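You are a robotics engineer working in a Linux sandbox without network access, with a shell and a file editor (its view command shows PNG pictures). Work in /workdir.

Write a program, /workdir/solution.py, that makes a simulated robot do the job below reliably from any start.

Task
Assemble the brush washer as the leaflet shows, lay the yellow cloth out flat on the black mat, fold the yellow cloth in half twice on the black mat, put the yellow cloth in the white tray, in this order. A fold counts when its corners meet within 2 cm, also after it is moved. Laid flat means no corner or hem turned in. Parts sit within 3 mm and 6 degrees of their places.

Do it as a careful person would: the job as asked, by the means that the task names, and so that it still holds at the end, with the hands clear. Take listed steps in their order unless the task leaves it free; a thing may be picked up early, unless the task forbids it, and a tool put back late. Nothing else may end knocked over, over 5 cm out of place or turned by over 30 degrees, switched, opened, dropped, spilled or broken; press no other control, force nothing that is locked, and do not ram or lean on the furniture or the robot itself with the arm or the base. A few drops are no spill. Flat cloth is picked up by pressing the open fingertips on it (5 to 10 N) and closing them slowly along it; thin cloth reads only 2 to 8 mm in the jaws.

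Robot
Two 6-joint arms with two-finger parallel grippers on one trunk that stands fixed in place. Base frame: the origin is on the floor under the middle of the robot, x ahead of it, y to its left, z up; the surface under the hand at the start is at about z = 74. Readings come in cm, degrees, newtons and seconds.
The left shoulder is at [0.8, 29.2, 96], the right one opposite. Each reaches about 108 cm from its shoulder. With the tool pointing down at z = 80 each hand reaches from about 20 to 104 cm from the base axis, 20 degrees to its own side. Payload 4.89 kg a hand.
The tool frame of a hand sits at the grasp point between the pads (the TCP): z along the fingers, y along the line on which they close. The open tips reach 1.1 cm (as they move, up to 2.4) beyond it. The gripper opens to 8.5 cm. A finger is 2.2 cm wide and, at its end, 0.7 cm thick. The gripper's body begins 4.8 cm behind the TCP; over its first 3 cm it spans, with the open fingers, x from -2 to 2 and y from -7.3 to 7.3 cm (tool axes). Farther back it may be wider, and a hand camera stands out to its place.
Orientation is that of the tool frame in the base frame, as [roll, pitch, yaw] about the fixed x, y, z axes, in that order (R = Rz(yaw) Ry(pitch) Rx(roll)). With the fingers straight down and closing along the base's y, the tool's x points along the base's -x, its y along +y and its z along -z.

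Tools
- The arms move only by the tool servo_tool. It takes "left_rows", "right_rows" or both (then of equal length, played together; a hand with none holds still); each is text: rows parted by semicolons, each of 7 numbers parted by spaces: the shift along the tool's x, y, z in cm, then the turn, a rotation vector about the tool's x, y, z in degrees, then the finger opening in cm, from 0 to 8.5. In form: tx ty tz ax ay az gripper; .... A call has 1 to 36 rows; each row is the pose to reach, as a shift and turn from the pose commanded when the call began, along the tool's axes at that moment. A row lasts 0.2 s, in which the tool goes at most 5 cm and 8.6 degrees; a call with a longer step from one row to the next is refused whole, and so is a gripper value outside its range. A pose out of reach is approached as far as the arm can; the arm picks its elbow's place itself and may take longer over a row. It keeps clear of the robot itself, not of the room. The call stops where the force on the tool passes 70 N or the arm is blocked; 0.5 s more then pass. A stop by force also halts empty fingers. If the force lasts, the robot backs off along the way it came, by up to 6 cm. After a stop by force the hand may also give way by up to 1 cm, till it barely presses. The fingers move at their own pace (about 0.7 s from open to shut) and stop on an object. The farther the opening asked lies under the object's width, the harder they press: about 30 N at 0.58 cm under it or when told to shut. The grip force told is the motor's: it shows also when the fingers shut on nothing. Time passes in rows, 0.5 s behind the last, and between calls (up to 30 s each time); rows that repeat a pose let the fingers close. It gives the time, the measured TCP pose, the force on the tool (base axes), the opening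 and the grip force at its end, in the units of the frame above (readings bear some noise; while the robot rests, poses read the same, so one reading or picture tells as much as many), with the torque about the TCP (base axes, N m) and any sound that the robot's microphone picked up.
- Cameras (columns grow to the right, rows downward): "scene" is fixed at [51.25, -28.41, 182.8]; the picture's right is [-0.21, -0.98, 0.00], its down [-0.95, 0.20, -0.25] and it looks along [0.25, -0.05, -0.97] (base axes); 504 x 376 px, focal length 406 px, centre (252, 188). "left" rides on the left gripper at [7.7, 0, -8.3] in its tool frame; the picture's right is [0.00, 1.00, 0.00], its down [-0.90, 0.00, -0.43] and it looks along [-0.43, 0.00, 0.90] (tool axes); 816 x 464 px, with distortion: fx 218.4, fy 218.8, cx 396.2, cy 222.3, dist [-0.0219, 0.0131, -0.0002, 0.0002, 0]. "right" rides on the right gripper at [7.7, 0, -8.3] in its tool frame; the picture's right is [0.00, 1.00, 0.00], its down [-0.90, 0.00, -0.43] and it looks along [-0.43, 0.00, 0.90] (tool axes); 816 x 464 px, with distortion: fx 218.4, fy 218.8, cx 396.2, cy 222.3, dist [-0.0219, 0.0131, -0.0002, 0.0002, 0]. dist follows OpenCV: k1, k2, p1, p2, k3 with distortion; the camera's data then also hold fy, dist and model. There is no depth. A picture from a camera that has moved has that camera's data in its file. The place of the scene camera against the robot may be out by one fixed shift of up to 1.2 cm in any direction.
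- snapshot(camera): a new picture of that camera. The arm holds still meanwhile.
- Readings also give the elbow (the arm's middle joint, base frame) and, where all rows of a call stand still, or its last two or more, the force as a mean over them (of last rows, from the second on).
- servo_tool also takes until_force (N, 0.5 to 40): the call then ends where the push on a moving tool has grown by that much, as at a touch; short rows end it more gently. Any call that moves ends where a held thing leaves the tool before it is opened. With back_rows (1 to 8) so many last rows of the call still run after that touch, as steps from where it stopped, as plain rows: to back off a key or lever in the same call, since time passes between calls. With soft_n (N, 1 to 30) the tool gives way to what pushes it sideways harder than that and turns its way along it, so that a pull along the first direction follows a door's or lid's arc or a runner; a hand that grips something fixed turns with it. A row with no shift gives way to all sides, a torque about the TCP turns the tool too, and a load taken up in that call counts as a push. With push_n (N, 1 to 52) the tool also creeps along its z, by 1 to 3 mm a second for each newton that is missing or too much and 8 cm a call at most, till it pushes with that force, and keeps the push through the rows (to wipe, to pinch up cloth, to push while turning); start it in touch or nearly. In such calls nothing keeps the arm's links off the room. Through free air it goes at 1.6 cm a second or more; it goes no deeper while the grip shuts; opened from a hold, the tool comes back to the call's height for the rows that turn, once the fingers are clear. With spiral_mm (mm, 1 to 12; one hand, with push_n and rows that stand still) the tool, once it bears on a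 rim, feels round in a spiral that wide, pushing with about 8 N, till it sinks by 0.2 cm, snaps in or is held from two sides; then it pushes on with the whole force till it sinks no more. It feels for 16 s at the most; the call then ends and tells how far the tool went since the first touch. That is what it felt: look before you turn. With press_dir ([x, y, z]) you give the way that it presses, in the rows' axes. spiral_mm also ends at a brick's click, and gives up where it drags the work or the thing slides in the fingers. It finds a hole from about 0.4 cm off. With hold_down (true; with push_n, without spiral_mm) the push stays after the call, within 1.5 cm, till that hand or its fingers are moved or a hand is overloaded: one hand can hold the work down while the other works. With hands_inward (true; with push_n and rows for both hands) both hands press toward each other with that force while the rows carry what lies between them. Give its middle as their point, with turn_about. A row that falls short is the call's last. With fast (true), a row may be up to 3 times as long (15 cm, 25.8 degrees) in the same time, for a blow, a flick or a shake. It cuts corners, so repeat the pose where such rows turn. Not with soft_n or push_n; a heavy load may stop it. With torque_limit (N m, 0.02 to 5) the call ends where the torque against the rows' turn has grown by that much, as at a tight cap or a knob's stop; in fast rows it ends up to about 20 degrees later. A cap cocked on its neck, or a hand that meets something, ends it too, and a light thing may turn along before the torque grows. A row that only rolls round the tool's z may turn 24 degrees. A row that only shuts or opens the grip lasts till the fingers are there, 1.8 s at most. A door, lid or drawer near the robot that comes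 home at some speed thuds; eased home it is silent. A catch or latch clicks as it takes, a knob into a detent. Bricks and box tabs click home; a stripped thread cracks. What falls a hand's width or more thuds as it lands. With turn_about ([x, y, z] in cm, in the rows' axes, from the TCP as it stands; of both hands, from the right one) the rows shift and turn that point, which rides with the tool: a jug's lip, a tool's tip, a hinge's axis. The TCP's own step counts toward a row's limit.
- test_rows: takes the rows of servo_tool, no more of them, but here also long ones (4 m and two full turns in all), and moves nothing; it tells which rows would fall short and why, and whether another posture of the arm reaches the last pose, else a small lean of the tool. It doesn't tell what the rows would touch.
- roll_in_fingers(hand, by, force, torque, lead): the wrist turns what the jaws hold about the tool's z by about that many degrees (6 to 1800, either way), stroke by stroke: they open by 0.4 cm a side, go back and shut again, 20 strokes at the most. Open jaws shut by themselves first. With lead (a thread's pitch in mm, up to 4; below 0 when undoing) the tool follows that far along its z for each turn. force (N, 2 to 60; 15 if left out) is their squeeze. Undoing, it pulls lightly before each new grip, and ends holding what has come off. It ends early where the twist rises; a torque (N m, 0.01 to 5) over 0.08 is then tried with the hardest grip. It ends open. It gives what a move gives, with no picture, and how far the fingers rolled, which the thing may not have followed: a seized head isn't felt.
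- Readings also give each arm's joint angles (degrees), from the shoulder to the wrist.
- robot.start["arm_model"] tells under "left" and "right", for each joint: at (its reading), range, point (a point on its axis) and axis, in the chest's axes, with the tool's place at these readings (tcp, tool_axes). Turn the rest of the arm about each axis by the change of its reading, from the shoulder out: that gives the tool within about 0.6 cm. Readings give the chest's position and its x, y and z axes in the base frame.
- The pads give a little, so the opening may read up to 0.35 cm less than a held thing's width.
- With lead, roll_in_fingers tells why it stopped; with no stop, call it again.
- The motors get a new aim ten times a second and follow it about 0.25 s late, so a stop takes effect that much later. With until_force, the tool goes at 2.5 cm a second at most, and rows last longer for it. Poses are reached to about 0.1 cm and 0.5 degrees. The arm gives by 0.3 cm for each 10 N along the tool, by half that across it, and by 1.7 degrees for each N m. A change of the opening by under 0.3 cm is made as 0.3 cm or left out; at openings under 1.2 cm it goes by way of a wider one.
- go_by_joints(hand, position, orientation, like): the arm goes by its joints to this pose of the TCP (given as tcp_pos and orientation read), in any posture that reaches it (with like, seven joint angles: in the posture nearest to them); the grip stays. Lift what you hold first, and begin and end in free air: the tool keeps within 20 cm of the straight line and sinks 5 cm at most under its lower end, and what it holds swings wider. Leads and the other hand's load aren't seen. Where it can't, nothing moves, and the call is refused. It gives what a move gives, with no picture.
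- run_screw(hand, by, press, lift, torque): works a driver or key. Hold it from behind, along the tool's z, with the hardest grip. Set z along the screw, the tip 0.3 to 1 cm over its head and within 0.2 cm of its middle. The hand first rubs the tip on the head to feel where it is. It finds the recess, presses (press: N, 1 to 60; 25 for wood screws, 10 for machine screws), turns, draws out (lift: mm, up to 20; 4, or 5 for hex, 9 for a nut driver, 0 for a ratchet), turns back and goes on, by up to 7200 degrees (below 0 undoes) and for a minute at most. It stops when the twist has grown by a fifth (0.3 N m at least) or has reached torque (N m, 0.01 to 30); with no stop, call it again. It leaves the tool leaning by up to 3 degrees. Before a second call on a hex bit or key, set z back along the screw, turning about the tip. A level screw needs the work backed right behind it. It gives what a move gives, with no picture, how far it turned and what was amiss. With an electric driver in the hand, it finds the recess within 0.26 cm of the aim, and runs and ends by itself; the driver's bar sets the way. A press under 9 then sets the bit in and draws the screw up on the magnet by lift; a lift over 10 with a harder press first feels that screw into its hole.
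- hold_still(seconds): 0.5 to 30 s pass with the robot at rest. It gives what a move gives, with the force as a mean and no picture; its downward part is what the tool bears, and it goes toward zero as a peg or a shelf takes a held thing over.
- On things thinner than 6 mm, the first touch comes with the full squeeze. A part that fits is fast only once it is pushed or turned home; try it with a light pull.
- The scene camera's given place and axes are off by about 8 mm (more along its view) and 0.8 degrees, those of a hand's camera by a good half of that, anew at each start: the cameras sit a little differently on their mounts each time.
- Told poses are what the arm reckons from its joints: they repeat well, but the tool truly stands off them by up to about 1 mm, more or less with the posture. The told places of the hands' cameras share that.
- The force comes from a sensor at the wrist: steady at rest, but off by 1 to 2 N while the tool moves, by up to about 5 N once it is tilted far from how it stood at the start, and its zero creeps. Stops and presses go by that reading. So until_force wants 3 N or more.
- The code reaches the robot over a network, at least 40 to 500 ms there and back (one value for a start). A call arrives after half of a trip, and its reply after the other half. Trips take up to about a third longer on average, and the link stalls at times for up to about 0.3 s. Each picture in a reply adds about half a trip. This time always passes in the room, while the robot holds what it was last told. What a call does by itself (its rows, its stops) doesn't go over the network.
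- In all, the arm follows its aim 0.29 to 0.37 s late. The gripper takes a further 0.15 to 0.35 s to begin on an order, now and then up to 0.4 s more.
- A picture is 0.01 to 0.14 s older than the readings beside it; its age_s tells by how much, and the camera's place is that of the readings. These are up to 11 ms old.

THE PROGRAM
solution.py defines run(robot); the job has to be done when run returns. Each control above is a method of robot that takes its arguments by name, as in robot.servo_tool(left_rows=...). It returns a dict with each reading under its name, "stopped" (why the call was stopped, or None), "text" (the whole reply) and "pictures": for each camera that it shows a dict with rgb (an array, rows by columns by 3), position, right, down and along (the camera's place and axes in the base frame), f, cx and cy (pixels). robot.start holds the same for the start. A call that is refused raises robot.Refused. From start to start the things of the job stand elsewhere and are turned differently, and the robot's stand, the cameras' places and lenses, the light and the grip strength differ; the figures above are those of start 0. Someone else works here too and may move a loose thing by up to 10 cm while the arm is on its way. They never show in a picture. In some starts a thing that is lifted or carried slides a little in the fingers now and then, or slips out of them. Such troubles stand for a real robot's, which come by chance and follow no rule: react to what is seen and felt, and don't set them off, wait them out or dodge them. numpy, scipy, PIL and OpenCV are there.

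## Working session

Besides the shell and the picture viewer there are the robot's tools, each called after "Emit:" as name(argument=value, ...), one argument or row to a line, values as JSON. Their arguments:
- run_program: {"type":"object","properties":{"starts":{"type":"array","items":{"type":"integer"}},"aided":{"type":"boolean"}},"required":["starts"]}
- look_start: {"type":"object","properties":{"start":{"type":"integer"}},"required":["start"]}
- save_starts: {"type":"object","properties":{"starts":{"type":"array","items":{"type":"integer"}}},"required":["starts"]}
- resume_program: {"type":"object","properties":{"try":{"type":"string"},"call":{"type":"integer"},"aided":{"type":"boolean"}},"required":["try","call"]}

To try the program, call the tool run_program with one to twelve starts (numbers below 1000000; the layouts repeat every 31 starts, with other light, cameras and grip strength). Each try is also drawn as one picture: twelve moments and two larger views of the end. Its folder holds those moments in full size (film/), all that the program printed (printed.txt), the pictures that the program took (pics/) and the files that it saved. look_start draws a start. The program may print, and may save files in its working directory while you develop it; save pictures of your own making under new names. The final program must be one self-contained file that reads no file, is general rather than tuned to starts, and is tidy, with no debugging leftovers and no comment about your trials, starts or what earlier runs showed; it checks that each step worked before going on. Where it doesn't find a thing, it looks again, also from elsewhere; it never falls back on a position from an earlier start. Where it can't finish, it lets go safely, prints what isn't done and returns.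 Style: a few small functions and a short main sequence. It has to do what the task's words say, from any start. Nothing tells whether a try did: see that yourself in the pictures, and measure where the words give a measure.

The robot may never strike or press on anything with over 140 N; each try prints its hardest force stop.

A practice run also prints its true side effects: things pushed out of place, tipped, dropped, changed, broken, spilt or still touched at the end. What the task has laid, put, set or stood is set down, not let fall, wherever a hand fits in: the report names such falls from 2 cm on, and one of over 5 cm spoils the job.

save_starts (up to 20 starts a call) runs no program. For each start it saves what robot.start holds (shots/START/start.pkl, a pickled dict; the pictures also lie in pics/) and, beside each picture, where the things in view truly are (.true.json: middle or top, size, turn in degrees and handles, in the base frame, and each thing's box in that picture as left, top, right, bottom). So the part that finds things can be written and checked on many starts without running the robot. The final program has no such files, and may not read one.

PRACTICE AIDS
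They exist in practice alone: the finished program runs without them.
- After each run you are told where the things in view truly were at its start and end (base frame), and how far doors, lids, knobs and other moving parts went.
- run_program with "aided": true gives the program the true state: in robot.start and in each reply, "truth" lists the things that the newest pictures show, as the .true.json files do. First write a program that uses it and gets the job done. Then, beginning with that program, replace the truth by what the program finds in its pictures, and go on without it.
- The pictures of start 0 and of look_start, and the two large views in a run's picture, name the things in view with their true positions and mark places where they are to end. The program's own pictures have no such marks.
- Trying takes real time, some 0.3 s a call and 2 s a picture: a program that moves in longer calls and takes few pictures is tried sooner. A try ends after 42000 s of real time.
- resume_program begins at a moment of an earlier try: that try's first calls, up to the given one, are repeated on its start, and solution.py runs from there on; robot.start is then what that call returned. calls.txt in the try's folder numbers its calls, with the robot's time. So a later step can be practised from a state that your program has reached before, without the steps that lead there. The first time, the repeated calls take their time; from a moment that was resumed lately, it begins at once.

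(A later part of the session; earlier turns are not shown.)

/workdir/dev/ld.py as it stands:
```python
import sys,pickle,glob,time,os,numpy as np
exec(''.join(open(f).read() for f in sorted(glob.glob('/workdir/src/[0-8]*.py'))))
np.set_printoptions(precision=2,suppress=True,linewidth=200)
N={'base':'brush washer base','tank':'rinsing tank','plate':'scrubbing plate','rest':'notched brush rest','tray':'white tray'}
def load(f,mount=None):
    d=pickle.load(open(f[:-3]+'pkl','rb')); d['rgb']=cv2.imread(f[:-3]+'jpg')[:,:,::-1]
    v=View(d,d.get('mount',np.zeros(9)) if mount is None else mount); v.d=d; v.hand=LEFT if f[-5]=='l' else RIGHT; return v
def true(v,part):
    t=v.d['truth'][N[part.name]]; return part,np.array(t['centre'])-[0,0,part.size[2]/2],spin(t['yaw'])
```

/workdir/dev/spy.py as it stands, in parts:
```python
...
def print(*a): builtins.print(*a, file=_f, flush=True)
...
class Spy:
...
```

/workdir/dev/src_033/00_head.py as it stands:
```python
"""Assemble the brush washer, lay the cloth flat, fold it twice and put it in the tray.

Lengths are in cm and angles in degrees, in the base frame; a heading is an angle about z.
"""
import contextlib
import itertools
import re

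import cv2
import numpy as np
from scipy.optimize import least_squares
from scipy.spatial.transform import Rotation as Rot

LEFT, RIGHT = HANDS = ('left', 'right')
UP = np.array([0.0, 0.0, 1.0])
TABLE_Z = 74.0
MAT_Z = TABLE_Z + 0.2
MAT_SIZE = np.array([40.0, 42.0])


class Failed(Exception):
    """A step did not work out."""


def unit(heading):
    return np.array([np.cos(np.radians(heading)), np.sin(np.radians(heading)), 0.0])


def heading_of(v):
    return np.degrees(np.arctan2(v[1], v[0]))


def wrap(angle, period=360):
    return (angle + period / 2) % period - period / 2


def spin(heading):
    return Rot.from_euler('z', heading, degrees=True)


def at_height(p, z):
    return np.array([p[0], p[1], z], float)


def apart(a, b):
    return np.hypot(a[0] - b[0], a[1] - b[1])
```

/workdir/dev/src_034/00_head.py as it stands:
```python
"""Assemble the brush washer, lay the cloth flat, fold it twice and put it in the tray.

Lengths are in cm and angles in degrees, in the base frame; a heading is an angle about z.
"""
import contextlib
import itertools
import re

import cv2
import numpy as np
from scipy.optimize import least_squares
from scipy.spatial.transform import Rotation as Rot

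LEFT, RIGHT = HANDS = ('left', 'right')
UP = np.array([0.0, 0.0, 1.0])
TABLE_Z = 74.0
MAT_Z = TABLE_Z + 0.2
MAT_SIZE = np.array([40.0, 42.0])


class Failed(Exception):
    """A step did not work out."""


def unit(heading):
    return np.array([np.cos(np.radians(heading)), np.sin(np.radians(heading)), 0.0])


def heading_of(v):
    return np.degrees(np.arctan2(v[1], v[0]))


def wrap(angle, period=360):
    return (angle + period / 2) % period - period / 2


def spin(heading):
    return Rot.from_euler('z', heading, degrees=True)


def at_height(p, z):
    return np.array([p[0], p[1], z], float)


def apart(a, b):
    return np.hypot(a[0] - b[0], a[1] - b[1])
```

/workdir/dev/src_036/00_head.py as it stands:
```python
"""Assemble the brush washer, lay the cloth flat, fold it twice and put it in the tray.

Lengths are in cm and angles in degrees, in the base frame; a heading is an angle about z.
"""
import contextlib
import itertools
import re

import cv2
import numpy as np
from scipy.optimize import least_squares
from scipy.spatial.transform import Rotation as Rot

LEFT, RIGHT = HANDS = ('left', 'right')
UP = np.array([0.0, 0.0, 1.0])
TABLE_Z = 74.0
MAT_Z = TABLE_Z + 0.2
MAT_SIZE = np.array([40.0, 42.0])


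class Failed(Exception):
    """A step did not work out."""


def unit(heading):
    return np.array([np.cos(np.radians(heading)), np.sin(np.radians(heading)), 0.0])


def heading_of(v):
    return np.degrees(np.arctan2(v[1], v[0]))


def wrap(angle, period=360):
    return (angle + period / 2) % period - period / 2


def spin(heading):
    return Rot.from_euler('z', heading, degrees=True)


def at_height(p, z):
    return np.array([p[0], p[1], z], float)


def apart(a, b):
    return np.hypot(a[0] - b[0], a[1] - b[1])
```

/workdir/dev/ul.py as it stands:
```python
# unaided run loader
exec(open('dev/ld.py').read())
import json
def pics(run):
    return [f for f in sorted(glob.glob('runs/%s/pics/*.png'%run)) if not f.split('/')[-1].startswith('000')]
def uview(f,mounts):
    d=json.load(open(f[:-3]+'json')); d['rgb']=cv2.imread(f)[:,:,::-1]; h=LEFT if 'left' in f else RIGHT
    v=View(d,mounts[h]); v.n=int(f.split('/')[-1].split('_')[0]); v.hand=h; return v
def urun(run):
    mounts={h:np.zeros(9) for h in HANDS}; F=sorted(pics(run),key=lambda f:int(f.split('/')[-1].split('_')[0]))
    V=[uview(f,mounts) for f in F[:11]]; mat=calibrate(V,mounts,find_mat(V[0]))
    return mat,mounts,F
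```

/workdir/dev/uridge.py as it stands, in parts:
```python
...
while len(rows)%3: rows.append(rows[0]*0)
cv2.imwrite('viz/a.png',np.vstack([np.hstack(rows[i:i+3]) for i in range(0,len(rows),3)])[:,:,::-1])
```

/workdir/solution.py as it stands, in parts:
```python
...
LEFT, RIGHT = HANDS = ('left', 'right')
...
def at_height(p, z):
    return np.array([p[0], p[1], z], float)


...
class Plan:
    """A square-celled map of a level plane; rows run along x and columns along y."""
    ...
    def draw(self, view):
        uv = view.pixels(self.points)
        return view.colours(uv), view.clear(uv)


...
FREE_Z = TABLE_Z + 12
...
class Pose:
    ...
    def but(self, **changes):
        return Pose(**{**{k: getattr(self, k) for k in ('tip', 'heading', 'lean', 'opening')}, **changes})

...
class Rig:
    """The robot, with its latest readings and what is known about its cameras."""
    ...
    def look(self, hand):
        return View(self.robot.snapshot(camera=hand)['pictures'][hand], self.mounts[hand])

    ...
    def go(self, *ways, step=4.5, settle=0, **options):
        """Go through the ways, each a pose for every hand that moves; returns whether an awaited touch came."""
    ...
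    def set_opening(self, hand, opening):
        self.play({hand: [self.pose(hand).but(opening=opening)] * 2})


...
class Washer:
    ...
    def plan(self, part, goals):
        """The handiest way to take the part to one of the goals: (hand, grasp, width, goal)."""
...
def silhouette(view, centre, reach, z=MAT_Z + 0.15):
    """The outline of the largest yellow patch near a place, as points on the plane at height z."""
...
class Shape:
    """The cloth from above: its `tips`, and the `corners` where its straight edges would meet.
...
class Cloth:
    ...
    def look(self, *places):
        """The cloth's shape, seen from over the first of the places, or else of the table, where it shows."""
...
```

```bash
cd /workdir; for s in 19 9 8 6 10 13 24 22; do echo "== $s"; grep -v 'pinch_once\|put_down' runs/037_start$s/log.txt | cut -c1-150 | awk '/^      mid/{printf " %s\n",$0;next} / look /{printf "%s",$0;next}{print}' | sed 's/  */ /g; s/sides \[[^]]*\]//' ; done
```

```text
== 19
#22 t44 __init__ []
#24 t56 look open 0.31 share 0.31 z [0.2 0.1 0.1 0.1] mid [-2.2 -0.5] turn -22 over [-7.4 -9.7]
#39 t79 fetch 
#41 t82 look open 0.44 share 0.44 z [0.5 1.3 0.6 0.4] mid [-3.7 3.7] turn -40 over [-1. -3.4]
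#68 t137 spread 
#70 t142 look open 0.99 share 1.01  miss [-0.1 0.4 0.8 1.8] true [0.3 0.5 0.8 2.5] z [0.8 0.9 0.4 1.2] [0 1 2 3] mid [-2.9 5.3] turn -1 over [-2.3 -0.2]
 smooth [2 3] [0 0 0 0]
#75 t153 iron at 314
#80 t166 iron at 44
#82 t169 look open 0.99 share 1.01  miss [-0. 0.5 0.4 0.8] true [0.3 0.6 0.5 1.2] z [0.8 0.9 0.6 0.2] [0 1 2 3] mid [-2.6 5.5] turn -1 over [-2.3 -0.2]
 smooth [3] [0 0 1 1]
#86 t180 unroll 
#88 t183 look open 0.99 share 1.02  miss [-0. 0.4 0.4 0.5] true [0.2 0.5 0.5 1. ] z [0.8 1. 0.6 0.8] [0 1 2 3] mid [-2.4 5.6] turn -2 over [-2.5 -0.2]
FORCED
#92 t194 slide [3. 4.5 0. ]
#96 t200 look open 1.00 share 1.01  miss [0.3 0.5 0.3 0.5] true [0.3 0.4 0.4 0.7] z [0.6 1. 0.6 0.5] [0 1 2 3] mid [0.4 9.8] turn -2 over [-4.1 3.9]
#100 t211 slide [-2.89 -6.39 0. ]
#102 t215 look open 0.96 share 0.99  miss [-0.4 0.8 0.6 0.2] true [-0.1 0.9 0.7 0.7] z [0.7 0.9 0.5 0.8] [0 1 2 3] mid [-2. 4.4] turn -1 over [-2.8 -1.4]
 smooth [1 2] [0 0 1 2]
#107 t227 iron at 224
#111 t239 unroll 
#113 t242 look open 0.99 share 1.00  miss [-0.2 0.4 0.5 0.1] true [0. 0.5 0.5 0.6] z [0.7 0.8 0.4 0.8] [0 1 2 3] mid [-1.8 4. ] turn -2 over [-3.2 -1.5]
#131 t281 spread 
#133 t285 look open 0.99 share 1.02  miss [ 0.3 0.4 0.9 -0.1] true [0.7 0.3 1.1 0.4] z [0.8 0.5 0.1 0.8] [1 2 3 0] mid [-2.4 4.7] turn -4 over [-2. -0.2]
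 smooth [2] [0 0 0 0]
#138 t296 iron at 311
#140 t299 look open 0.99 share 1.01  miss [ 0.4 0.3 0.7 -0. ] true [0.7 0.4 1. 0.4] z [0.8 0.5 0.1 0.8] [1 2 3 0] mid [-2.4 4.7] turn -4 over [-2. -0.4]
 smooth [2] [0 0 1 0]
#144 t310 unroll 
#146 t314 look open 1.00 share 1.03  miss [ 0.3 0.3 0.7 -0. ] true [0.7 0.3 0.9 0.6] z [0.8 0.5 0.1 0.9] [1 2 3 0] mid [-2.1 4.3] turn -4 over [-2.3 -0.7]
 smooth [2] [0 0 2 0]
#150 t325 unroll 
#152 t328 look open 1.00 share 1.03  miss [0.3 0.3 0.7 0.1] true [0.6 0.3 0.9 0.7] z [0.8 0.5 0.1 0.9] [1 2 3 0] mid [-1.5 3.7] turn -3 over [-3. -1.5]
CAPPED
== 9
#22 t44 __init__ []
#24 t58 look open 0.26 share 0.26 z [0.1 0.1 0.1 0.3] mid [-6.5 5.3] turn -32 over [-4.6 -5.5]
#51 t120 spread 
#55 t126 look open 0.95 share 0.97  miss [ 0.3 0.5 0.3 -0.1] true [0.3 0.7 0.7 0.1] z [0.1 1.1 0.1 0.3] [0 1 2 3] mid [-0.5 -0.3] turn 8 over [-2.7 -4. ]
#71 t163 spread 
#73 t167 look open 0.99 share 1.01  miss [0.4 0.4 1.7 0.5] true [1.1 0.2 1.6 0.5] z [1.1 0.1 0.4 0.1] [1 2 3 0] mid [-2.7 3.2] turn 0 over [-2.2 -3. ]
 smooth [2] [0 0 0 0]
 STOP #78 stopped in row 4 (right hand): the held thing left the tool; the commanded pose is now the measured one
#78 t179 iron at 315
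#82 t184 look open 1.00 share 1.02  miss [0.6 0.4 1.1 0.7] true [1. 0.1 1.2 0.8] z [1.1 0.1 0.5 0.1] [1 2 3 0] mid [0.6 0.1] turn 0 over [-4.1 -5.8]
 smooth [0 2 3] [0 0 1 0]
#87 t197 iron at 135
#91 t209 unroll 
#96 t221 iron at 45
#98 t224 look open 0.57 share 0.57 z [0.1 0.4 0.1 0.9] mid [-1.3 1.7] turn -9 over [-1.7 -3.5]
#112 t247 fetch 
#114 t250 look open 0.45 share 0.44 z [1. 0.4 0.1 0.9] mid [-9.3 4.6] turn -4 over [-1.8 -1.5]
#131 t291 spread peel
#133 t295 look open 0.42 share 0.42 z [0.1 1.1 0.8 0.8] mid [ 1.3 -1.1] turn -0 over [-8.3 -2.1]
#147 t318 fetch 
#149 t322 look open 0.28 share 0.26 z [1.2 0.9 1.4 0.8] mid [-6.2 0.3] turn 22 over [-5.1 -2.5]
#168 t362 spread 
CAPPED
== 8
#22 t45 __init__ []
#24 t58 look open 0.30 share 0.31 z [0.5 0.1 0.1 0.2] mid [ 1.3 -1.6] turn -18 over [ -5.5 -11.1]
#36 t79 fetch 
#38 t82 look open 0.45 share 0.44 z [0.1 1.7 0.1 0.6] mid [-2.1 3.5] turn -33 over [-1.8 -3.4]
#65 t139 spread 
#67 t144 look open 0.98 share 1.01  miss [0.2 0.4 0.3 2.4] true [0.2 0.5 0.7 3. ] z [0.1 1.1 0.8 1. ] [0 1 2 3] mid [-1.2 3.7] turn 3 over [-4. -1.9]
 smooth [3] [0 0 0 0]
#72 t156 iron at 48
#74 t159 look open 0.98 share 1.01  miss [0.3 0.4 0.5 1. ] true [0.2 0.5 0.7 1.5] z [0.1 1.1 0.8 0.2] [0 1 2 3] mid [-1. 3.9] turn 2 over [-4. -1.7]
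 smooth [3] [0 0 0 1]
#78 t171 unroll 
#80 t174 look open 0.98 share 1.01  miss [0.3 0.4 0.4 0.6] true [0.2 0.5 0.6 1.1] z [0.1 1.1 0.8 0.5] [0 1 2 3] mid [-0.9 4. ] turn 2 over [-4. -1.7]
 smooth [3] [0 0 0 2]
#84 t186 unroll 
#86 t189 look open 1.00 share 1.02  miss [0.3 0.4 0.3 0.6] true [0.2 0.6 0.7 1.2] z [0.1 1.1 0.8 0.6] [0 1 2 3] mid [-0.7 4.2] turn 2 over [-4.2 -1.5]
FORCED
#90 t200 slide [6. 3.5 0. ]
#94 t205 look open 0.97 share 0.99  miss [-0.1 0.3 0.4 0.9] true [-0.2 0.3 0.9 1.2] z [0.1 1.1 1.1 0.6] [0 1 2 3] mid [4.6 7.3] turn 2 over [-0. 1.7]
#133 t254 spread FAILED the cloth could not be pinched up
Trying again: the cloth could not be pinched up
#145 t285 look open 0.52 share 0.51 z [ 2.9 1.1 -6.5 0.9] mid [-11.4 8.7] turn -23 over [3.8 0.6]
#158 t306 fetch 
#162 t311 look open 0.55 share 0.55 z [ 2.3 0.8 -0.7 0.7] mid [-8. 6.6] turn -13 over [ 2.2 -2.4]
#174 t330 fetch 
#178 t335 look open 0.52 share 0.52 z [ 2.4 1. -0.2 0.1] mid [-5.8 6.1] turn -5 over [ 1.9 -4.6]
#202 t387 spread peel
CAPPED
== 6
#22 t47 __init__ []
#24 t60 look open 0.36 share 0.36 z [0.1 0.1 0.1 0.3] mid [-5.5 5. ] turn 16 over [-3.7 -4. ]
#50 t123 spread 
#52 t127 look open 0.99 share 1.01  miss [0.1 0.5 1.2 1.8] true [0.1 0.6 2. 2.5] z [0.1 1.2 1.7 1.1] [0 1 2 3] mid [-2.5 3.5] turn 1 over [-3. -2.5]
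 smooth [2 3] [0 0 0 0]
#57 t140 iron at 316
#62 t153 iron at 46
#64 t156 look open 1.00 share 1.02  miss [ 0.2 0.5 -0.2 0.9] true [0.2 0.6 0.3 1.4] z [0.1 1.2 1.4 0.1] [0 1 2 3] mid [-2.2 3.3] turn 1 over [-3. -2.4]
 smooth [3] [0 0 1 1]
#68 t168 unroll 
#70 t171 look open 1.00 share 1.02  miss [ 0.1 0.5 -0.2 0.4] true [0.1 0.6 0.2 1.1] z [0.1 1.2 1.4 0.7] [0 1 2 3] mid [-2.1 3.3] turn 1 over [-3. -2.5]
FORCED
#74 t184 slide [0 6 0]
#76 t189 look open 0.99 share 1.00  miss [ 0.3 0.4 -0.2 0.3] true [-0. 0.5 0.3 0.6] z [-0.1 1.2 1.3 0.4] [0 1 2 3] mid [-1.9 8.8] turn 1 over [-3.3 2.9]
#80 t201 slide [-0.83 -5.41 0. ]
#82 t205 look open 1.00 share 1.02  miss [ 0.1 0.5 -0.1 0.3] true [0. 0.8 0.4 0.9] z [0.1 1.1 1.3 0.7] [0 1 2 3] mid [-2.4 4.1] turn 1 over [-3. -1.7]
RESPREAD
#100 t248 spread 
#102 t252 look open 0.99 share 1.02  miss [0.3 0. 0.2 0.3] true [0.9 0.2 0.7 0.5] z [1.2 1.1 1.1 0.1] [1 2 3 0] mid [-2.8 3.5] turn -2 over [-1.7 -1.7]
CAPPED
== 10
#22 t47 __init__ []
#24 t61 look open 0.31 share 0.32 z [0.1 0.1 0.1 0.1] mid [-3.3 4.9] turn 28 over [-5.6 -6.6]
#49 t119 spread 
#51 t124 look open 0.96 share 0.98  miss [0.1 0.6 0.7 1.8] true [-0. 0.6 1.7 2.5] z [0.1 0.5 2.1 1.1] [0 1 2 3] mid [-2. 2.5] turn 1 over [-3.7 -3.7]
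 smooth [1 2 3] [0 0 0 0]
#56 t136 iron at 226
#61 t150 iron at 316
#66 t163 iron at 46
#68 t166 look open 0.97 share 0.99  miss [ 0.2 0.5 -0.3 1. ] true [0.1 0.4 0.3 1.4] z [0.1 0.4 1.8 0.2] [0 1 2 3] mid [-1.5 2.4] turn 1 over [-3.8 -3.5]
 smooth [3] [0 1 1 1]
#72 t178 unroll 
#74 t181 look open 0.97 share 0.99  miss [ 0.1 0.5 -0.2 0.3] true [0.1 0.4 0.3 0.8] z [0.1 0.4 1.8 0.6] [0 1 2 3] mid [-1.4 2.4] turn 1 over [-3.8 -3.5]
FORCED
#78 t193 slide [3. 4.5 0. ]
#82 t199 look open 0.96 share 0.99  miss [ 0.1 0.3 -0.3 0.5] true [0. 0.2 0.4 0.9] z [0.1 0.4 1.8 0.6] [0 1 2 3] mid [1.3 6.4] turn 0 over [-3.2 0.4]
#127 t262 spread FAILED the cloth could not be pinched up
Trying again: the cloth could not be pinched up
#139 t292 look open 0.62 share 0.62 z [0.1 0.3 0.2 1.3] mid [-6.9 4.1] turn 17 over [ 1.4 -4.5]
#153 t316 fetch 
#157 t322 look open 0.49 share 0.50 z [0.1 0.5 0.2 1.2] mid [-5. 7.] turn 17 over [-3.8 -2.9]
#181 t376 spread peel
CAPPED
== 13
#22 t46 __init__ []
#24 t58 look open 0.33 share 0.33 z [0.1 0.1 0.1 0.1] mid [-3.9 1.9] turn 37 over [ -5.5 -10.8]
#37 t80 fetch 
#39 t83 look open 0.42 share 0.42 z [0.1 0.1 0.1 0.7] mid [-4.4 4.1] turn -39 over [-3.7 -3. ]
#65 t136 spread 
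#67 t142 look open 0.98 share 1.01  miss [ 0.1 0.4 -0. 1.8] true [0.1 0.6 0.3 2.4] z [0.1 1. 0.8 1.2] [0 1 2 3] mid [-1.5 3.3] turn 3 over [-3.5 -2. ]
 smooth [3] [0 0 0 0]
#72 t154 iron at 48
#74 t157 look open 0.99 share 1.01  miss [0.1 0.4 0.1 0.7] true [0.1 0.6 0.3 1.2] z [0.1 1. 0.8 0.3] [0 1 2 3] mid [-1.4 3.5] turn 3 over [-3.5 -1.9]
 smooth [3] [0 0 0 1]
#78 t169 unroll 
#80 t172 look open 1.00 share 1.02  miss [0.1 0.3 0. 0.6] true [0. 0.6 0.2 1.4] z [0.1 1. 0.7 1. ] [0 1 2 3] mid [-1.2 3.7] turn 3 over [-3.7 -1.7]
 smooth [3] [0 0 0 2]
#84 t183 unroll 
#86 t187 look open 1.00 share 1.02  miss [0.1 0.4 0.1 1.2] true [0. 0.6 0.3 1.7] z [0.1 1. 0.7 0.9] [0 1 2 3] mid [-0.9 4.2] turn 3 over [-4.2 -1. ]
FORCED
#90 t198 slide [-3.5 4. 0. ]
#92 t202 look open 0.99 share 1.00  miss [0.2 0.4 0.2 0.9] true [0. 0.5 0.2 1.4] z [0.1 1.1 0.7 0.9] [0 1 2 3] mid [-3.9 7.8] turn 2 over [-1. 1.9]
#96 t214 slide [ 1.48 -4.42 0. ]
#98 t218 look open 0.99 share 1.01  miss [0.1 0.4 0.3 1. ] true [0. 0.6 0.5 1.5] z [0.1 1. 0.7 0.9] [0 1 2 3] mid [-2.6 4.1] turn 3 over [-2.7 -1.4]
RESPREAD
#114 t257 spread 
#116 t261 look open 0.99 share 1.01  miss [0.3 0.3 0.6 0.3] true [0.7 0.3 0.9 0.7] z [1. 0.6 1.1 1. ] [1 2 3 0] mid [-2.1 2.3] turn 0 over [-3.2 -3.7]
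 smooth [2] [0 0 0 0]
#121 t273 iron at 315
#123 t276 look open 0.99 share 1.01  miss [0.2 0.4 0.4 0.3] true [0.6 0.3 0.7 0.8] z [1. 0.6 0.9 1. ] [1 2 3 0] mid [-2. 2.3] turn 0 over [-3.3 -3.7]
CAPPED
== 24
#22 t43 __init__ []
#24 t56 look open 0.33 share 0.35 z [0.4 0.1 0.1 0.2] mid [-3.2 -2.9] turn 30 over [-7.3 -6.9]
#38 t78 fetch 
#40 t81 look open 0.46 share 0.46 z [0.8 0.1 0.1 0.6] mid [-4. 2.2] turn -45 over [-3.3 -3. ]
#67 t131 spread 
#69 t137 look open 1.00 share 1.02  miss [0.2 0.5 0.6 1.7] true [0.1 0.7 1. 2.5] z [0.1 1.1 0.8 1.1] [0 1 2 3] mid [-1.4 3.6] turn 4 over [-3.5 -1.2]
 smooth [2 3] [0 0 0 0]
#74 t148 iron at 319
#79 t160 iron at 49
#81 t163 look open 1.00 share 1.03  miss [0.2 0.5 0.5 0.8] true [0.2 0.7 0.9 1.5] z [0.1 1.1 0.9 0.3] [0 1 2 3] mid [-1.1 3.8] turn 4 over [-3.7 -1.2]
 smooth [3] [0 0 1 1]
#85 t174 unroll 
#87 t177 look open 1.00 share 1.03  miss [0.3 0.6 0.5 0.6] true [0.2 0.8 0.8 1.2] z [0.1 1.1 0.9 0.7] [0 1 2 3] mid [-1.1 3.9] turn 4 over [-3.5 -1.2]
 smooth [1 3] [0 0 1 2]
#92 t188 iron at 229
#96 t199 unroll 
#98 t202 look open 1.00 share 1.03  miss [0.2 0.3 0.5 0.5] true [0.1 0.4 0.8 1.1] z [0.1 1. 0.8 0.7] [0 1 2 3] mid [-0.7 4.2] turn 3 over [-4. -0.7]
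FORCED
#102 t212 slide [6. 3.5 0. ]
#106 t217 look open 0.97 share 0.98  miss [-0.1 0.3 0.4 1. ] true [-0.1 0.4 0.7 1.5] z [0.1 1. 0.8 0.7] [0 1 2 3] mid [4.6 7.2] turn 3 over [0.1 2.2]
#151 t289 spread 
#153 t293 look open 1.00 share 1.03  miss [0.1 0.4 0.8 0.1] true [0.6 0.4 1.1 1.3] z [1. 0.7 0.1 1.7] [1 2 3 0] mid [-2.8 3.7] turn 0 over [-2.3 -2. ]
 smooth [2] [0 0 0 0]
#158 t304 iron at 315
#160 t307 look open 1.00 share 1.02  miss [0.2 0.5 0.8 0. ] true [0.7 0.5 1.2 1.2] z [1. 0.7 0.1 1.7] [1 2 3 0] mid [-2.8 3.7] turn 0 over [-2.3 -2. ]
 smooth [2] [0 0 1 0]
#164 t318 unroll 
#166 t321 look open 1.00 share 1.03  miss [0.1 0.3 0.3 0.2] true [0.6 0.4 0.6 1.2] z [0.9 0.7 0.5 1.6] [1 2 3 0] mid [-2.5 3.6] turn -0 over [-2.5 -2.2]
CAPPED
== 22
#22 t56 __init__ []
#24 t68 look open 0.29 share 0.30 z [0.1 0.1 0.1 0.3] mid [-0.3 0.9] turn -38 over [-8.5 -9.9]
#39 t99 fetch 
#41 t103 look open 0.41 share 0.41 z [0.1 3.5 0.1 0.7] mid [-2.3 4. ] turn -30 over [-1.7 -3.4]
#68 t172 spread 
#70 t178 look open 0.96 share 0.99  miss [0.1 0.5 2.1 1.6] true [0.3 0.6 3.8 2.4] z [0.8 1.1 1.5 1.1] [0 1 2 3] mid [-2.3 4.8] turn 2 over [-3.2 -1.7]
 smooth [2 3] [0 0 0 0]
#75 t193 iron at 317
#80 t208 iron at 47
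#82 t211 look open 0.97 share 1.01  miss [0. 0.5 0.1 0.9] true [0.4 0.7 1. 1.5] z [0.8 1.1 1.6 0.1] [0 1 2 3] mid [-1.7 4.3] turn 3 over [-3.2 -1.5]
 smooth [3] [0 0 1 1]
#86 t225 unroll 
#88 t229 look open 0.98 share 1.02  miss [ 0.1 0.5 -0. 0.7] true [0.3 0.6 0.9 1.2] z [0.8 1.1 1.6 0.6] [0 1 2 3] mid [-1.6 4.5] turn 2 over [-3.2 -1.4]
 smooth [3] [0 0 1 2]
#92 t242 unroll 
#94 t246 look open 0.99 share 1.02  miss [-0.1 0.5 -0. 0.7] true [0.3 0.7 0.7 1.2] z [0.8 1.1 1.4 0.5] [0 1 2 3] mid [-1.3 4.7] turn 2 over [-3.5 -1.2]
FORCED
#98 t260 slide [0 6 0]
#100 t265 look open 0.94 share 0.97  miss [ 1. 0.5 -0.1 0.9] true [1. 0.6 0.5 1.3] z [0.4 1.1 1.4 0.6] [0 1 2 3] mid [-1.4 9.5] turn 0 over [-3.8 3.6]
 smooth [0] [0 0 1 3]
#105 t280 iron at 135
#107 t283 look open 0.94 share 0.96  miss [1. 0.4 0.1 0.9] true [0.9 0.6 0.6 1.3] z [0.4 1.1 1.4 0.6] [0 1 2 3] mid [-1.4 9.5] turn 0 over [-4. 3.6]
 smooth [0] [1 0 1 3]
#111 t297 unroll 
#113 t301 look open 0.95 share 0.97  miss [ 0.8 0.6 -0.1 0.9] true [0.8 0.6 0.5 1.2] z [0.2 1.1 1.4 0.6] [0 1 2 3] mid [-1.8 9.8] turn -0 over [-3.5 4.1]
 smooth [0 1] [2 0 1 3]
#117 t315 unroll 
#122 t330 iron at 225
#124 t333 look open 0.94 share 0.96  miss [ 1.1 0.5 -0. 0.9] true [1. 0.4 0.5 1.2] z [0.3 0.9 1.4 0.6] [0 1 2 3] mid [-2.4 10.1] turn 0 over [-3.2 4.6]
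#143 t385 spread 
CAPPED
```

```bash
cd /workdir; cat > dev/r11.py <<'E'
def run(robot):
    global SPY; SPY = Spy(robot); rig = Rig(SPY); h = RIGHT
    def show(tag):
        SPY.tag = tag; rig.look(h); r = rig.readings; T = SPY.truth
        print(tag, 'tcp', r[h + '_tcp_pos'], r[h + '_orientation'], 'w', r[h + '_grip_width'], 'gf', r[h + '_grasp_force'], 'F', r[h + '_ft_force'], [(k[:5], T[k]['centre'], T[k]['tilt']) for k in ('rinsing tank', 'scrubbing plate', 'brush washer base') if k in T])
    print(robot.start['text'][:900]); r = robot.start; print(r[h + '_tcp_pos'], r[h + '_grip_width'], r[h + '_grasp_force'], r[h + '_ft_force'])
    rig.set_opening(h, 2.4); print(rig.readings['text'][:700]); show('opened')
    pose = rig.pose(h); rig.go({h: pose.but(tip=at_height(pose.tip, FREE_Z))}, step=2); print(rig.readings['text'][:700]); show('lifted')
E
cat src/[0-6]*.py dev/spy.py dev/r11.py > solution.py
python3 - <<'E'
exec(open('dev/ld.py').read())
ims=[]
for s,calls in ((9,(73,82,98)),(8,(86,94)),(10,(74,82)),(24,(98,106)),(22,(94,100)),(19,(96,102,113)),(6,(76,82)),(13,(92,98))):
    for f in sorted(glob.glob('runs/037_start%d/*look_r.jpg'%s)):
        v=load(f)
        if v.d['call'] in calls:
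            m=np.array([78.8,-37.7 if s in (19,22) else -32.7,0]); plan=Plan(m[:2]-(23,19),m[:2]+(22,27),74.35,0.18); im=plan.draw(v)[0][::-1,::-1]; im=np.clip(im*(210/np.percentile(im[...,0],95)),0,255).astype(np.uint8).copy()
            sh=Shape(silhouette(v,m,28)); cv2.putText(im,'%d #%d %s'%(s,v.d['call'],sh.sides.round(1)),(3,12),0,0.4,(0,255,0),1); ims.append(im[:250,:255])
while len(ims)%6: ims.append(ims[0]*0)
cv2.imwrite('viz/a.png',np.vstack([np.hstack(ims[i:i+6]) for i in range(0,len(ims),6)])[:,:,::-1])
E
```

```text
(no output)
```

View /workdir/viz/a.png

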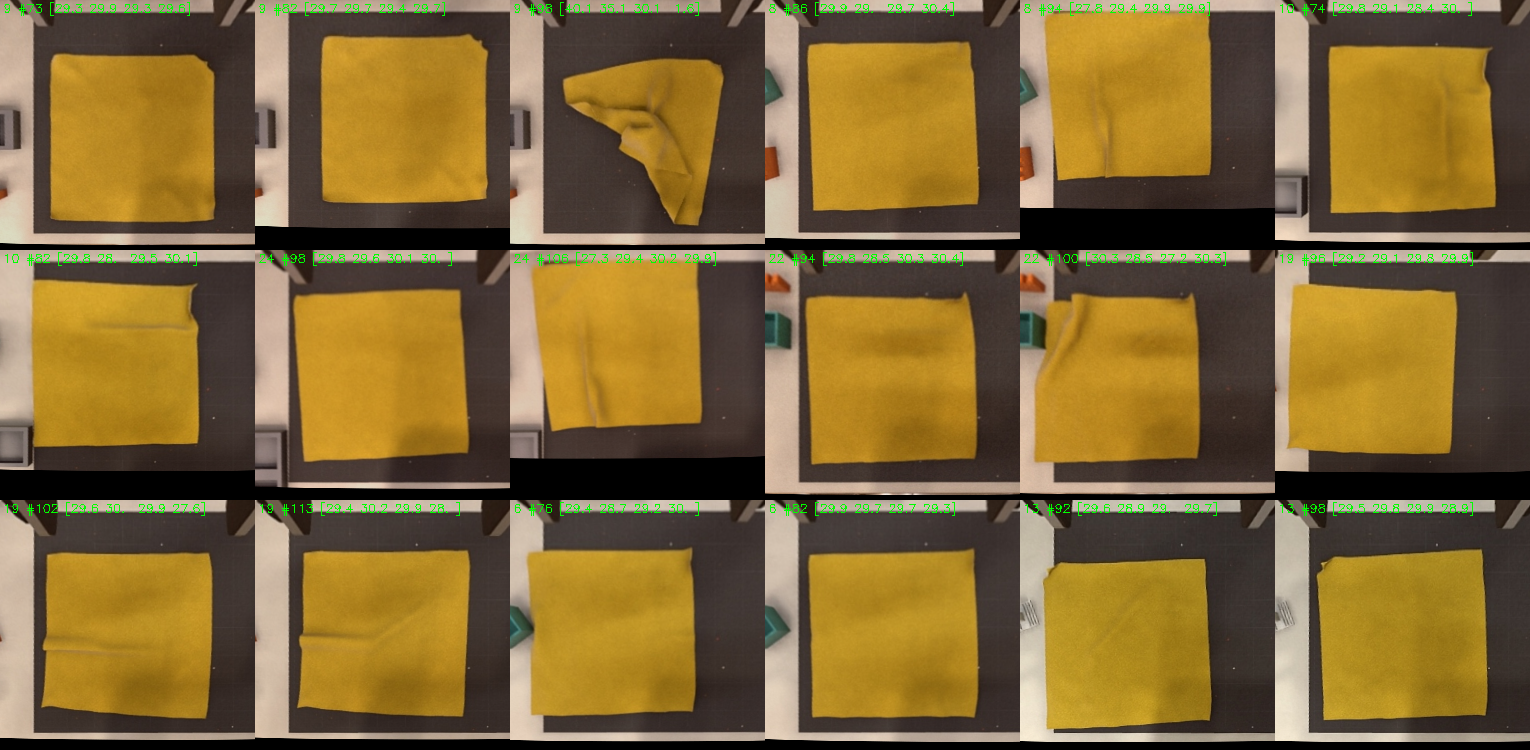

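Emit:
resume_program(
  try="037_start1",
  call=90,
  aided=true,
)

```text
start 1: the program ran to its end; ended at 250 s after 4 calls; force stops 0; side effects: washer tank is still touched; picture: runs/038_start1/film.png
truly, at the start (base frame, cm): brush washer base middle [81.8, -10.2, 75.3], turned -105.0 degrees; rinsing tank middle [83.9, 9.5, 76.2], turned 6.0 degrees; scrubbing plate middle [72.1, -5.3, 76.9], turned 167.0 degrees; notched brush rest middle [61.6, -3.2, 76.0], turned -53.0 degrees; yellow cloth middle [82.5, -33.6, 76.0], its own corners [[81.2, -30.6, 74.3], [87.9, -34.4, 74.3], [78.0, -44.2, 74.3], [69.1, -27.6, 74.4]], 31% lying open; black mat top [78.8, -32.7, 74.2], turned -90.0 degrees; white tray top [79.1, -69.6, 74.4], turned -86.0 degrees
truly, at the end (base frame, cm): brush washer base middle [70.6, 8.3, 75.1], turned -90.0 degrees; rinsing tank middle [70.5, 10.3, 84.6], turned 0.0 degrees; scrubbing plate middle [70.4, 10.3, 85.7], turned 90.0 degrees; notched brush rest middle [61.6, -3.2, 76.0], turned -53.0 degrees; yellow cloth middle [82.5, -33.6, 76.0], its own corners [[81.2, -30.6, 74.3], [87.9, -34.4, 74.3], [78.0, -44.2, 74.3], [69.1, -27.6, 74.4]], 31% lying open; black mat top [78.8, -32.7, 74.2], turned -90.0 degrees; white tray top [79.1, -69.6, 74.4], turned -86.0 degrees
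truly, parts that move: top black chest of drawers black drawer slides from 0 (shut) to 343 (open) mm: 0 at the start, 0 to 0 on the way, 0 at the end
```

```bash
cd /workdir; cp dev/solution_036.py solution.py; cut -c1-420 runs/038_start1/log.txt; ls runs/038_start1; python3 - <<'E'
import cv2,numpy as np,glob
F=sorted(glob.glob('runs/038_start1/*.jpg'))+['runs/037_start1/028_pick_r.jpg']
cv2.imwrite('viz/a.png',np.hstack([cv2.resize(cv2.imread(f)[120:400,256:536],None,fx=1.8,fy=1.8,interpolation=cv2.INTER_CUBIC) for f in F]))
E
```

```text
time_s: 244.5
left_tcp_pos: [52.12, 37.88, 100.44]
left_orientation: [-180.0, -0.2, 160.2]
left_ft_force: [-0.1, -0.1, 0.3]
left_mean force: [-0.19, -0.39, 0.36]
left_moment: [0.02, -0.02, -0.01]
left_grip_width: 8.53
left_grasp_force: 0.0
left_joint angles: [-11.6, -3.0, 0.0, 113.6, 110.4, 90.1, -31.4]
left_elbow: [3.91, 40.89, 138.4]
right_tcp_pos: [70.57, 10.46, 80.28]
right_orientation: [179.8, -0.2, 89.5]
right_ft_force: [0.6, 0.3, 14.9]
right_mean force: [-0.9, -0.4, 13.4]
right_moment: [-0.37, 0.31, 0.02]
right_grip_width: 1.6
right_grasp_force: 39.7
right_joint angles: [29.8, 57.1, 0.0, 54.9, 112.2, 89.9, 120.3]
right_elbow: [36.61, -23.7, 119.11]
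right joints allow a turn about the tool's z of: [50.0, -290.0]
chest position: [-0.04, 0.0, 96.01]
chest axes: [[1.0, 0.0, 0.0003], [0.0, 1.0, 0.0001], [-0.0003, -0.0001, 1.0]]
[70.57, 10.46, 80.28] 1.6 39.7 [0.6, 0.3, 14.9]
time_s: 246.5
left_tcp_pos: [52.15, 37.88, 100.42]
left_orientation: [-180.0, -0.2, 160.2]
left_ft_force: [-0.1, -0.6, 0.4]
left_mean force: [-0.02, -0.45, 0.5]
left_moment: [0.07, -0.01, -0.01]
left_grip_width: 8.53
left_grasp_force: 0.2
left_joint angles: [-11.6, -3.0, 0.0, 113.6, 110.4, 90.1, -31.4]
left_elbow: [3.91, 40.89, 138.4]
right_tcp_pos: [70.57, 10.46, 80.28]
right_orientation: [180.0, -0.1, 89.5]
right_ft_force: [0.0, 1.0, 0.9]
right_mean force: [0.02, 1.17, 1.32]
right_moment: [-0.12, 0.02, 0.01]
right_grip_width: 2.31
right_grasp_force: 0.1
right_joint angles: [29.8, 57.1, 0.0, 54.8, 112.0, 89.9, 120.3]
right_elbow: [36.61, -23.7, 119.11]
right joints allow a turn about the to
opened tcp [70.57, 10.46, 80.28] [180.0, -0.1, 89.5] w 2.31 gf 0.1 F [0.0, 1.0, 0.9] [('rinsi', [70.6, 10.3, 77.2], 1), ('scrub', [70.5, 10.3, 78.3], 1), ('brush', [70.6, 8.3, 75.1], 0)]
time_s: 249.2
left_tcp_pos: [52.15, 37.89, 100.42]
left_orientation: [-180.0, -0.2, 160.2]
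left_ft_force: [0.0, -0.4, 0.5]
left_moment: [0.06, 0.0, -0.01]
left_grip_width: 8.53
left_grasp_force: 0.1
left_joint angles: [-11.6, -3.0, 0.0, 113.6, 110.4, 90.1, -31.4]
left_elbow: [3.91, 40.89, 138.4]
right_tcp_pos: [70.45, 10.4, 87.62]
right_orientation: [180.0, -0.1, 89.5]
right_ft_force: [0.1, 0.8, -0.6]
right_moment: [-0.1, 0.03, -0.01]
right_grip_width: 2.31
right_grasp_force: 0.1
right_joint angles: [29.8, 53.1, 0.0, 51.3, 104.5, 89.9, 120.3]
right_elbow: [35.1, -24.5, 121.49]
right joints allow a turn about the tool's z of: [50.0, -290.0]
chest position: [-0.01, 0.01, 96.01]
chest axes: [[1
lifted tcp [70.45, 10.4, 87.62] [180.0, -0.1, 89.5] w 2.31 gf 0.1 F [0.1, 0.8, -0.6] [('rinsi', [70.5, 10.3, 84.6], 1), ('scrub', [70.4, 10.3, 85.7], 1), ('brush', [70.6, 8.3, 75.1], 0)]
000_opened_r.jpg
000_opened_r.pkl
001_lifted_r.jpg
001_lifted_r.pkl
calls.txt
film
film.png
log.txt
pics
printed.txt
solution.py
```

View /workdir/viz/a.png

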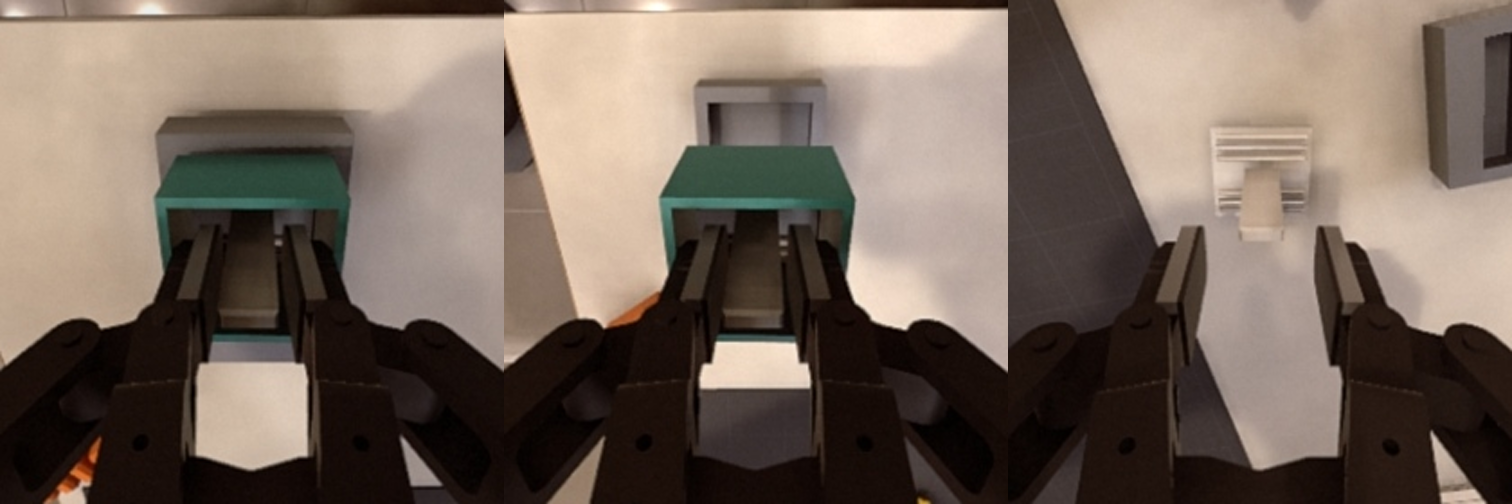

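```bash
cd /workdir; cat > dev/t_mounts.py <<'E'
exec(open('dev/ul.py').read())
from multiprocessing import Pool
def job(run):
    mat,mounts,F=urun(run)
    return '%s mat %s L %s R %s'%(run,mat,mounts[LEFT],mounts[RIGHT])
cv2.setNumThreads(1)
with Pool(2) as p: print('\n'.join(p.map(job,[d[5:] for d in sorted(glob.glob('runs/03[467]_*'))])))
E
python3 dev/t_mounts.py | sed 's/  */ /g'; cat dev/t_cal.py
```

```text
034_start33 mat [ 78.71 -32.66 -0.06] L [ 0.27 0.72 0.18 0.06 0.27 0.18 -0.01 0.1 0.01] R [ 0.02 0.16 0.09 -0.2 -0.26 -0.17 0.01 -0.1 0.03]
034_start34 mat [ 78.82 -32.78 -0.01] L [ 0.07 0.42 0.05 0.44 0.27 0.37 -0.05 -0.08 -0.01] R [-0.06 -0.17 -0.51 -0.24 -0.03 0.83 0.05 0.08 0.01]
034_start35 mat [ 78.8 -32.75 0.06] L [-0.01 0.37 0.11 0.01 0.2 0.04 -0.14 0.03 -0.01] R [ 0.37 0.08 -0.29 0.2 -0.03 0.21 0.14 -0.03 0.02]
034_start36 mat [ 78.83 -32.75 0.01] L [ 0.13 0.25 -0.08 -0.19 0.35 0.26 -0.14 0.06 0.02] R [ 0.52 -0.27 -0.52 -0.33 -0.59 0.28 0.14 -0.06 0.06]
034_start37 mat [ 78.8 -32.74 0.02] L [ 0.19 0.19 0. 0.15 -0.13 0.17 -0.05 0.14 -0. ] R [ 0.08 -0.12 -0.58 -0.1 0.08 -0.11 0.05 -0.14 0.04]
034_start38 mat [ 78.86 -32.64 0.11] L [ 0.38 0.31 -0.01 -0.3 -0.24 0.16 0.11 0.09 0.01] R [-0.22 -0. -0.06 0.1 0.15 -0.34 -0.11 -0.09 0.31]
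034_start41 mat [ 78.78 -32.81 -0.01] L [-0.19 0.42 0.01 0.34 0.02 -0.24 -0.11 -0. 0.01] R [ 0.11 0.1 0.91 -0.02 0.11 -0.25 0.11 0. 0.01]
034_start44 mat [ 78.95 -32.81 0.07] L [ 0.11 0.08 0.26 0.08 -0.19 -0.12 -0.11 -0.05 -0.02] R [-0.09 -0.29 -0.21 -0.07 0.68 0.27 0.11 0.05 0.02]
034_start45 mat [ 78.91 -37.74 0.07] L [ 0.06 -0.02 -0.72 -0.57 -0.17 0.2 0. -0.08 0.02] R [-0.08 0.05 0.96 0.06 -0.43 -0.32 -0. 0.08 -0.01]
034_start51 mat [ 78.84 -32.72 0.02] L [ 0.23 0.45 0.23 0.46 0.29 0.45 -0.04 0.12 -0.01] R [ 0.7 0.08 -0.32 -0.15 0.29 -0.33 0.04 -0.12 0.03]
034_start53 mat [ 78.81 -37.78 0.07] L [ 0.09 0.16 1.16 0.21 0.33 0.07 -0.09 0.09 -0.01] R [ 0.38 0.35 0.2 -0.26 -0.14 -0.66 0.09 -0.09 -0. ]
034_start55 mat [ 78.91 -32.74 0.08] L [-0.26 0.18 -0.79 -0.16 0.07 -0.03 -0.08 -0.06 0. ] R [-0.13 0.26 -0.32 -0.2 0.09 -0.35 0.08 0.06 0.09]
036_start101 mat [ 78.71 -32.76 0. ] L [-0.6 0.2 -0.48 0.14 0.49 -0.16 -0.05 0.12 0.02] R [-0.61 0.05 0.23 0.24 -0.49 -0.26 0.05 -0.12 -0.01]
036_start102 mat [ 78.77 -32.82 -0.08] L [ 0.38 0.13 -0.44 0.03 -0.62 -0.35 -0.08 -0.07 0.02] R [0.35 0.48 0.4 0.23 0.07 0.13 0.08 0.07 0.01]
036_start108 mat [ 78.84 -32.69 0.08] L [-0.3 0.19 -0.61 -0.67 0.03 -0.18 0.09 0.15 0.01] R [ 0.1 -0.44 -0.19 -0.49 -0.3 -0.79 -0.09 -0.18 -0.02]
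036_start110 mat [ 78.78 -32.79 0. ] L [-0.01 0.38 -0.15 -0.21 0.04 -0.29 -0.12 -0.01 0.01] R [ 0.81 0.09 -0.27 0.22 0.13 0.21 0.12 0.01 0.02]
036_start112 mat [ 78.72 -37.78 -0.02] L [ 0.41 -0.03 -1.08 -0.58 0.24 0.28 -0.1 0.04 0.01] R [ 0.26 0.27 1.36 -0.19 0.18 0.04 0.1 -0.04 -0.01]
036_start114 mat [ 78.87 -32.69 0.02] L [ 0.04 0.34 -0.59 0.38 0.08 0.52 0.09 0.03 0.01] R [ 0.06 -0.22 -1.04 0.17 -0.24 -0.03 -0.09 -0.03 0.04]
036_start116 mat [ 83.87 -32.83 0. ] L [ 0.4 0.25 0.62 -0.02 -0.37 -0.43 -0.15 0.04 -0.02] R [-0.3 0.1 -0.42 -0.11 0.16 0.05 0.15 -0.04 0.1 ]
036_start118 mat [ 78.7 -32.7 -0.07] L [-0.16 0.26 -0.28 -0.19 0.9 0.26 0. 0.09 0.02] R [-0.41 0.46 -0.46 0.08 0.2 -0.16 -0. -0.09 0.04]
036_start119 mat [ 78.98 -32.67 0.08] L [ 0.18 -0.03 -0.48 0.12 0.19 0.2 0.14 0.01 0.02] R [ 0.05 -0.27 -1.78 0.18 -0.08 -0.4 -0.14 -0.01 0.13]
036_start123 mat [ 78.9 -37.66 0.05] L [ 0.01 -0.09 -0.44 -0.36 -0.05 -0.05 0.08 0.04 0.02] R [ 0.08 0.12 0.03 -0.01 0.41 0.18 -0.08 -0.04 -0.01]
036_start93 mat [ 78.93 -32.65 0.04] L [-0.32 0.03 0.73 0.13 0.51 -0.38 0. 0.11 -0.01] R [-0.14 -0.02 -0.02 -0.17 -0.57 -0.32 -0. -0.11 0.68]
036_start94 mat [ 78.91 -32.65 0.14] L [ 0.05 0.41 -0.04 0.15 -0.02 -0.38 0.08 0.08 0.01] R [ 0. 0.4 0.48 -0.23 0.06 -0.53 -0.08 -0.08 0.01]
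037_start0 mat [ 78.89 -32.79 0. ] L [-0.3 0.38 0.36 0.03 -0. 0.13 -0.09 -0.1 -0.01] R [-0.12 -0.32 -0.46 -0.06 0.23 0.34 0.09 0.1 0.05]
037_start1 mat [ 78.83 -32.76 0.1 ] L [-0.31 0.28 0.88 0.08 0.31 0.1 -0.13 0.08 -0.01] R [ 0.07 -0.24 0.61 -0.37 -0.08 -0.27 0.13 -0.08 1.04]
037_start10 mat [ 78.77 -32.72 0.02] L [-0.09 0.18 -1.04 -0.01 0.54 -0.25 0.07 0.09 0.01] R [ 0.06 -0.12 0.44 -0.2 0.14 0.31 -0.07 -0.09 0.07]
037_start13 mat [ 78.72 -32.75 -0.06] L [ 0.42 0.44 -0.86 0.16 0.19 0.07 -0.02 0.09 0.02] R [-0.24 0.12 0.11 -0.12 0.03 -0.51 0.02 -0.09 -0.02]
037_start14 mat [ 78.86 -37.85 -0.03] L [ 0.24 -0.77 0.9 -0.14 0.03 -0.25 -0.11 0.07 -0.03] R [ 0.64 -0.31 -0.54 -0.55 -0.36 0.16 0.11 -0.07 0.01]
037_start19 mat [ 78.78 -37.74 -0. ] L [ 0.07 0.75 0.41 0.02 0.03 0.43 -0.09 0.03 -0.01] R [ 0.26 0.64 0.45 -0.17 0.09 0.5 0.09 -0.03 -0. ]
037_start22 mat [ 78.8 -37.76 0.01] L [-0.3 -0.24 -0.78 -0.17 -0.36 -0.04 -0.14 -0.07 0. ] R [ 0.36 -0.02 0.08 0.2 0.21 0.08 0.14 0.07 -0.01]
037_start23 mat [ 83.79 -32.84 0.02] L [-0.04 0.18 -0.33 -0.21 -0.39 0.53 -0.03 -0.01 0.02] R [ 0.06 -0.47 -0.12 -0.13 -0.29 -0.33 0.03 0.01 0.04]
037_start24 mat [ 78.84 -32.74 -0.02] L [ 0.11 -0.31 -0.58 -0.13 -0.14 0.15 0.09 -0.1 0.01] R [ 0.22 0.61 -0.12 -0.22 -0.22 0.03 -0.09 0.1 0.02]
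037_start6 mat [ 78.8 -32.65 0.05] L [ 0.48 0.03 -1.25 0.06 -0.48 0.02 0.01 0.15 0.01] R [ 0.06 -0.03 0.06 -0.35 -0.1 0.31 -0.01 -0.15 0. ]
037_start8 mat [ 78.81 -32.7 0.01] L [-0.13 0.37 -0.28 0.62 -0.13 -0.7 0.07 -0.03 0.02] R [-0.17 0.15 -0.36 -0.8 -0.1 -0.19 -0.07 0.03 0.02]
037_start9 mat [ 78.75 -32.67 0. ] L [-0.04 0.35 0.98 -0.06 -0.3 0.01 0.04 0.06 -0. ] R [-0.24 -0.52 0.06 -0.09 0.09 -0.01 -0.04 -0.06 0.67]
import sys,pickle,glob,time,numpy as np
exec(open('/workdir/src/00_head.py').read()+open('/workdir/src/10_view.py').read()+open('/workdir/src/20_parts_vision.py').read())
np.set_printoptions(precision=2,suppress=True,linewidth=200)
def load(s,sel=None):
    V=pickle.load(open('/workdir/runs/006_start%d/views.pkl'%s,'rb'))
    mounts={h:np.zeros(9) for h in HANDS}; views=[View(v['pic'],mounts[v['hand']]) for v in V]
    mat=find_mat(views[0]); m0=mat.copy(); mat=calibrate([views[i] for i in (sel or range(14))],mounts,mat)
    return V,views,mounts,mat,m0
if __name__=='__main__':
  for s in (0,1,2,3,4,5,6,7,9,10,14,23):
    t=time.time(); V,views,mounts,mat,m0=load(s); tr=[t_ for t_ in V[0]['truth'] if t_['name']=='black mat'][0]
    res=[]
    for v in views:
        g,uv,n=rim_pixels(v,mat,3); e=((v.pixels(mat_rim(mat,v.eye)[0][g])-uv)*n).sum(1); res.append(np.median(abs(e)) if len(e) else 0)
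    m2=load(s,[0,1,2,3,7,8,9,13])[2]
    print(s,m0,mat,tr['top'][:2],'L',mounts[LEFT],'R',mounts[RIGHT],'res %.2f %.2f'%(np.mean(res),max(res)),'%.1fs'%(time.time()-t)); print('    sub diff',m2[LEFT]-mounts[LEFT],m2[RIGHT]-mounts[RIGHT])
```

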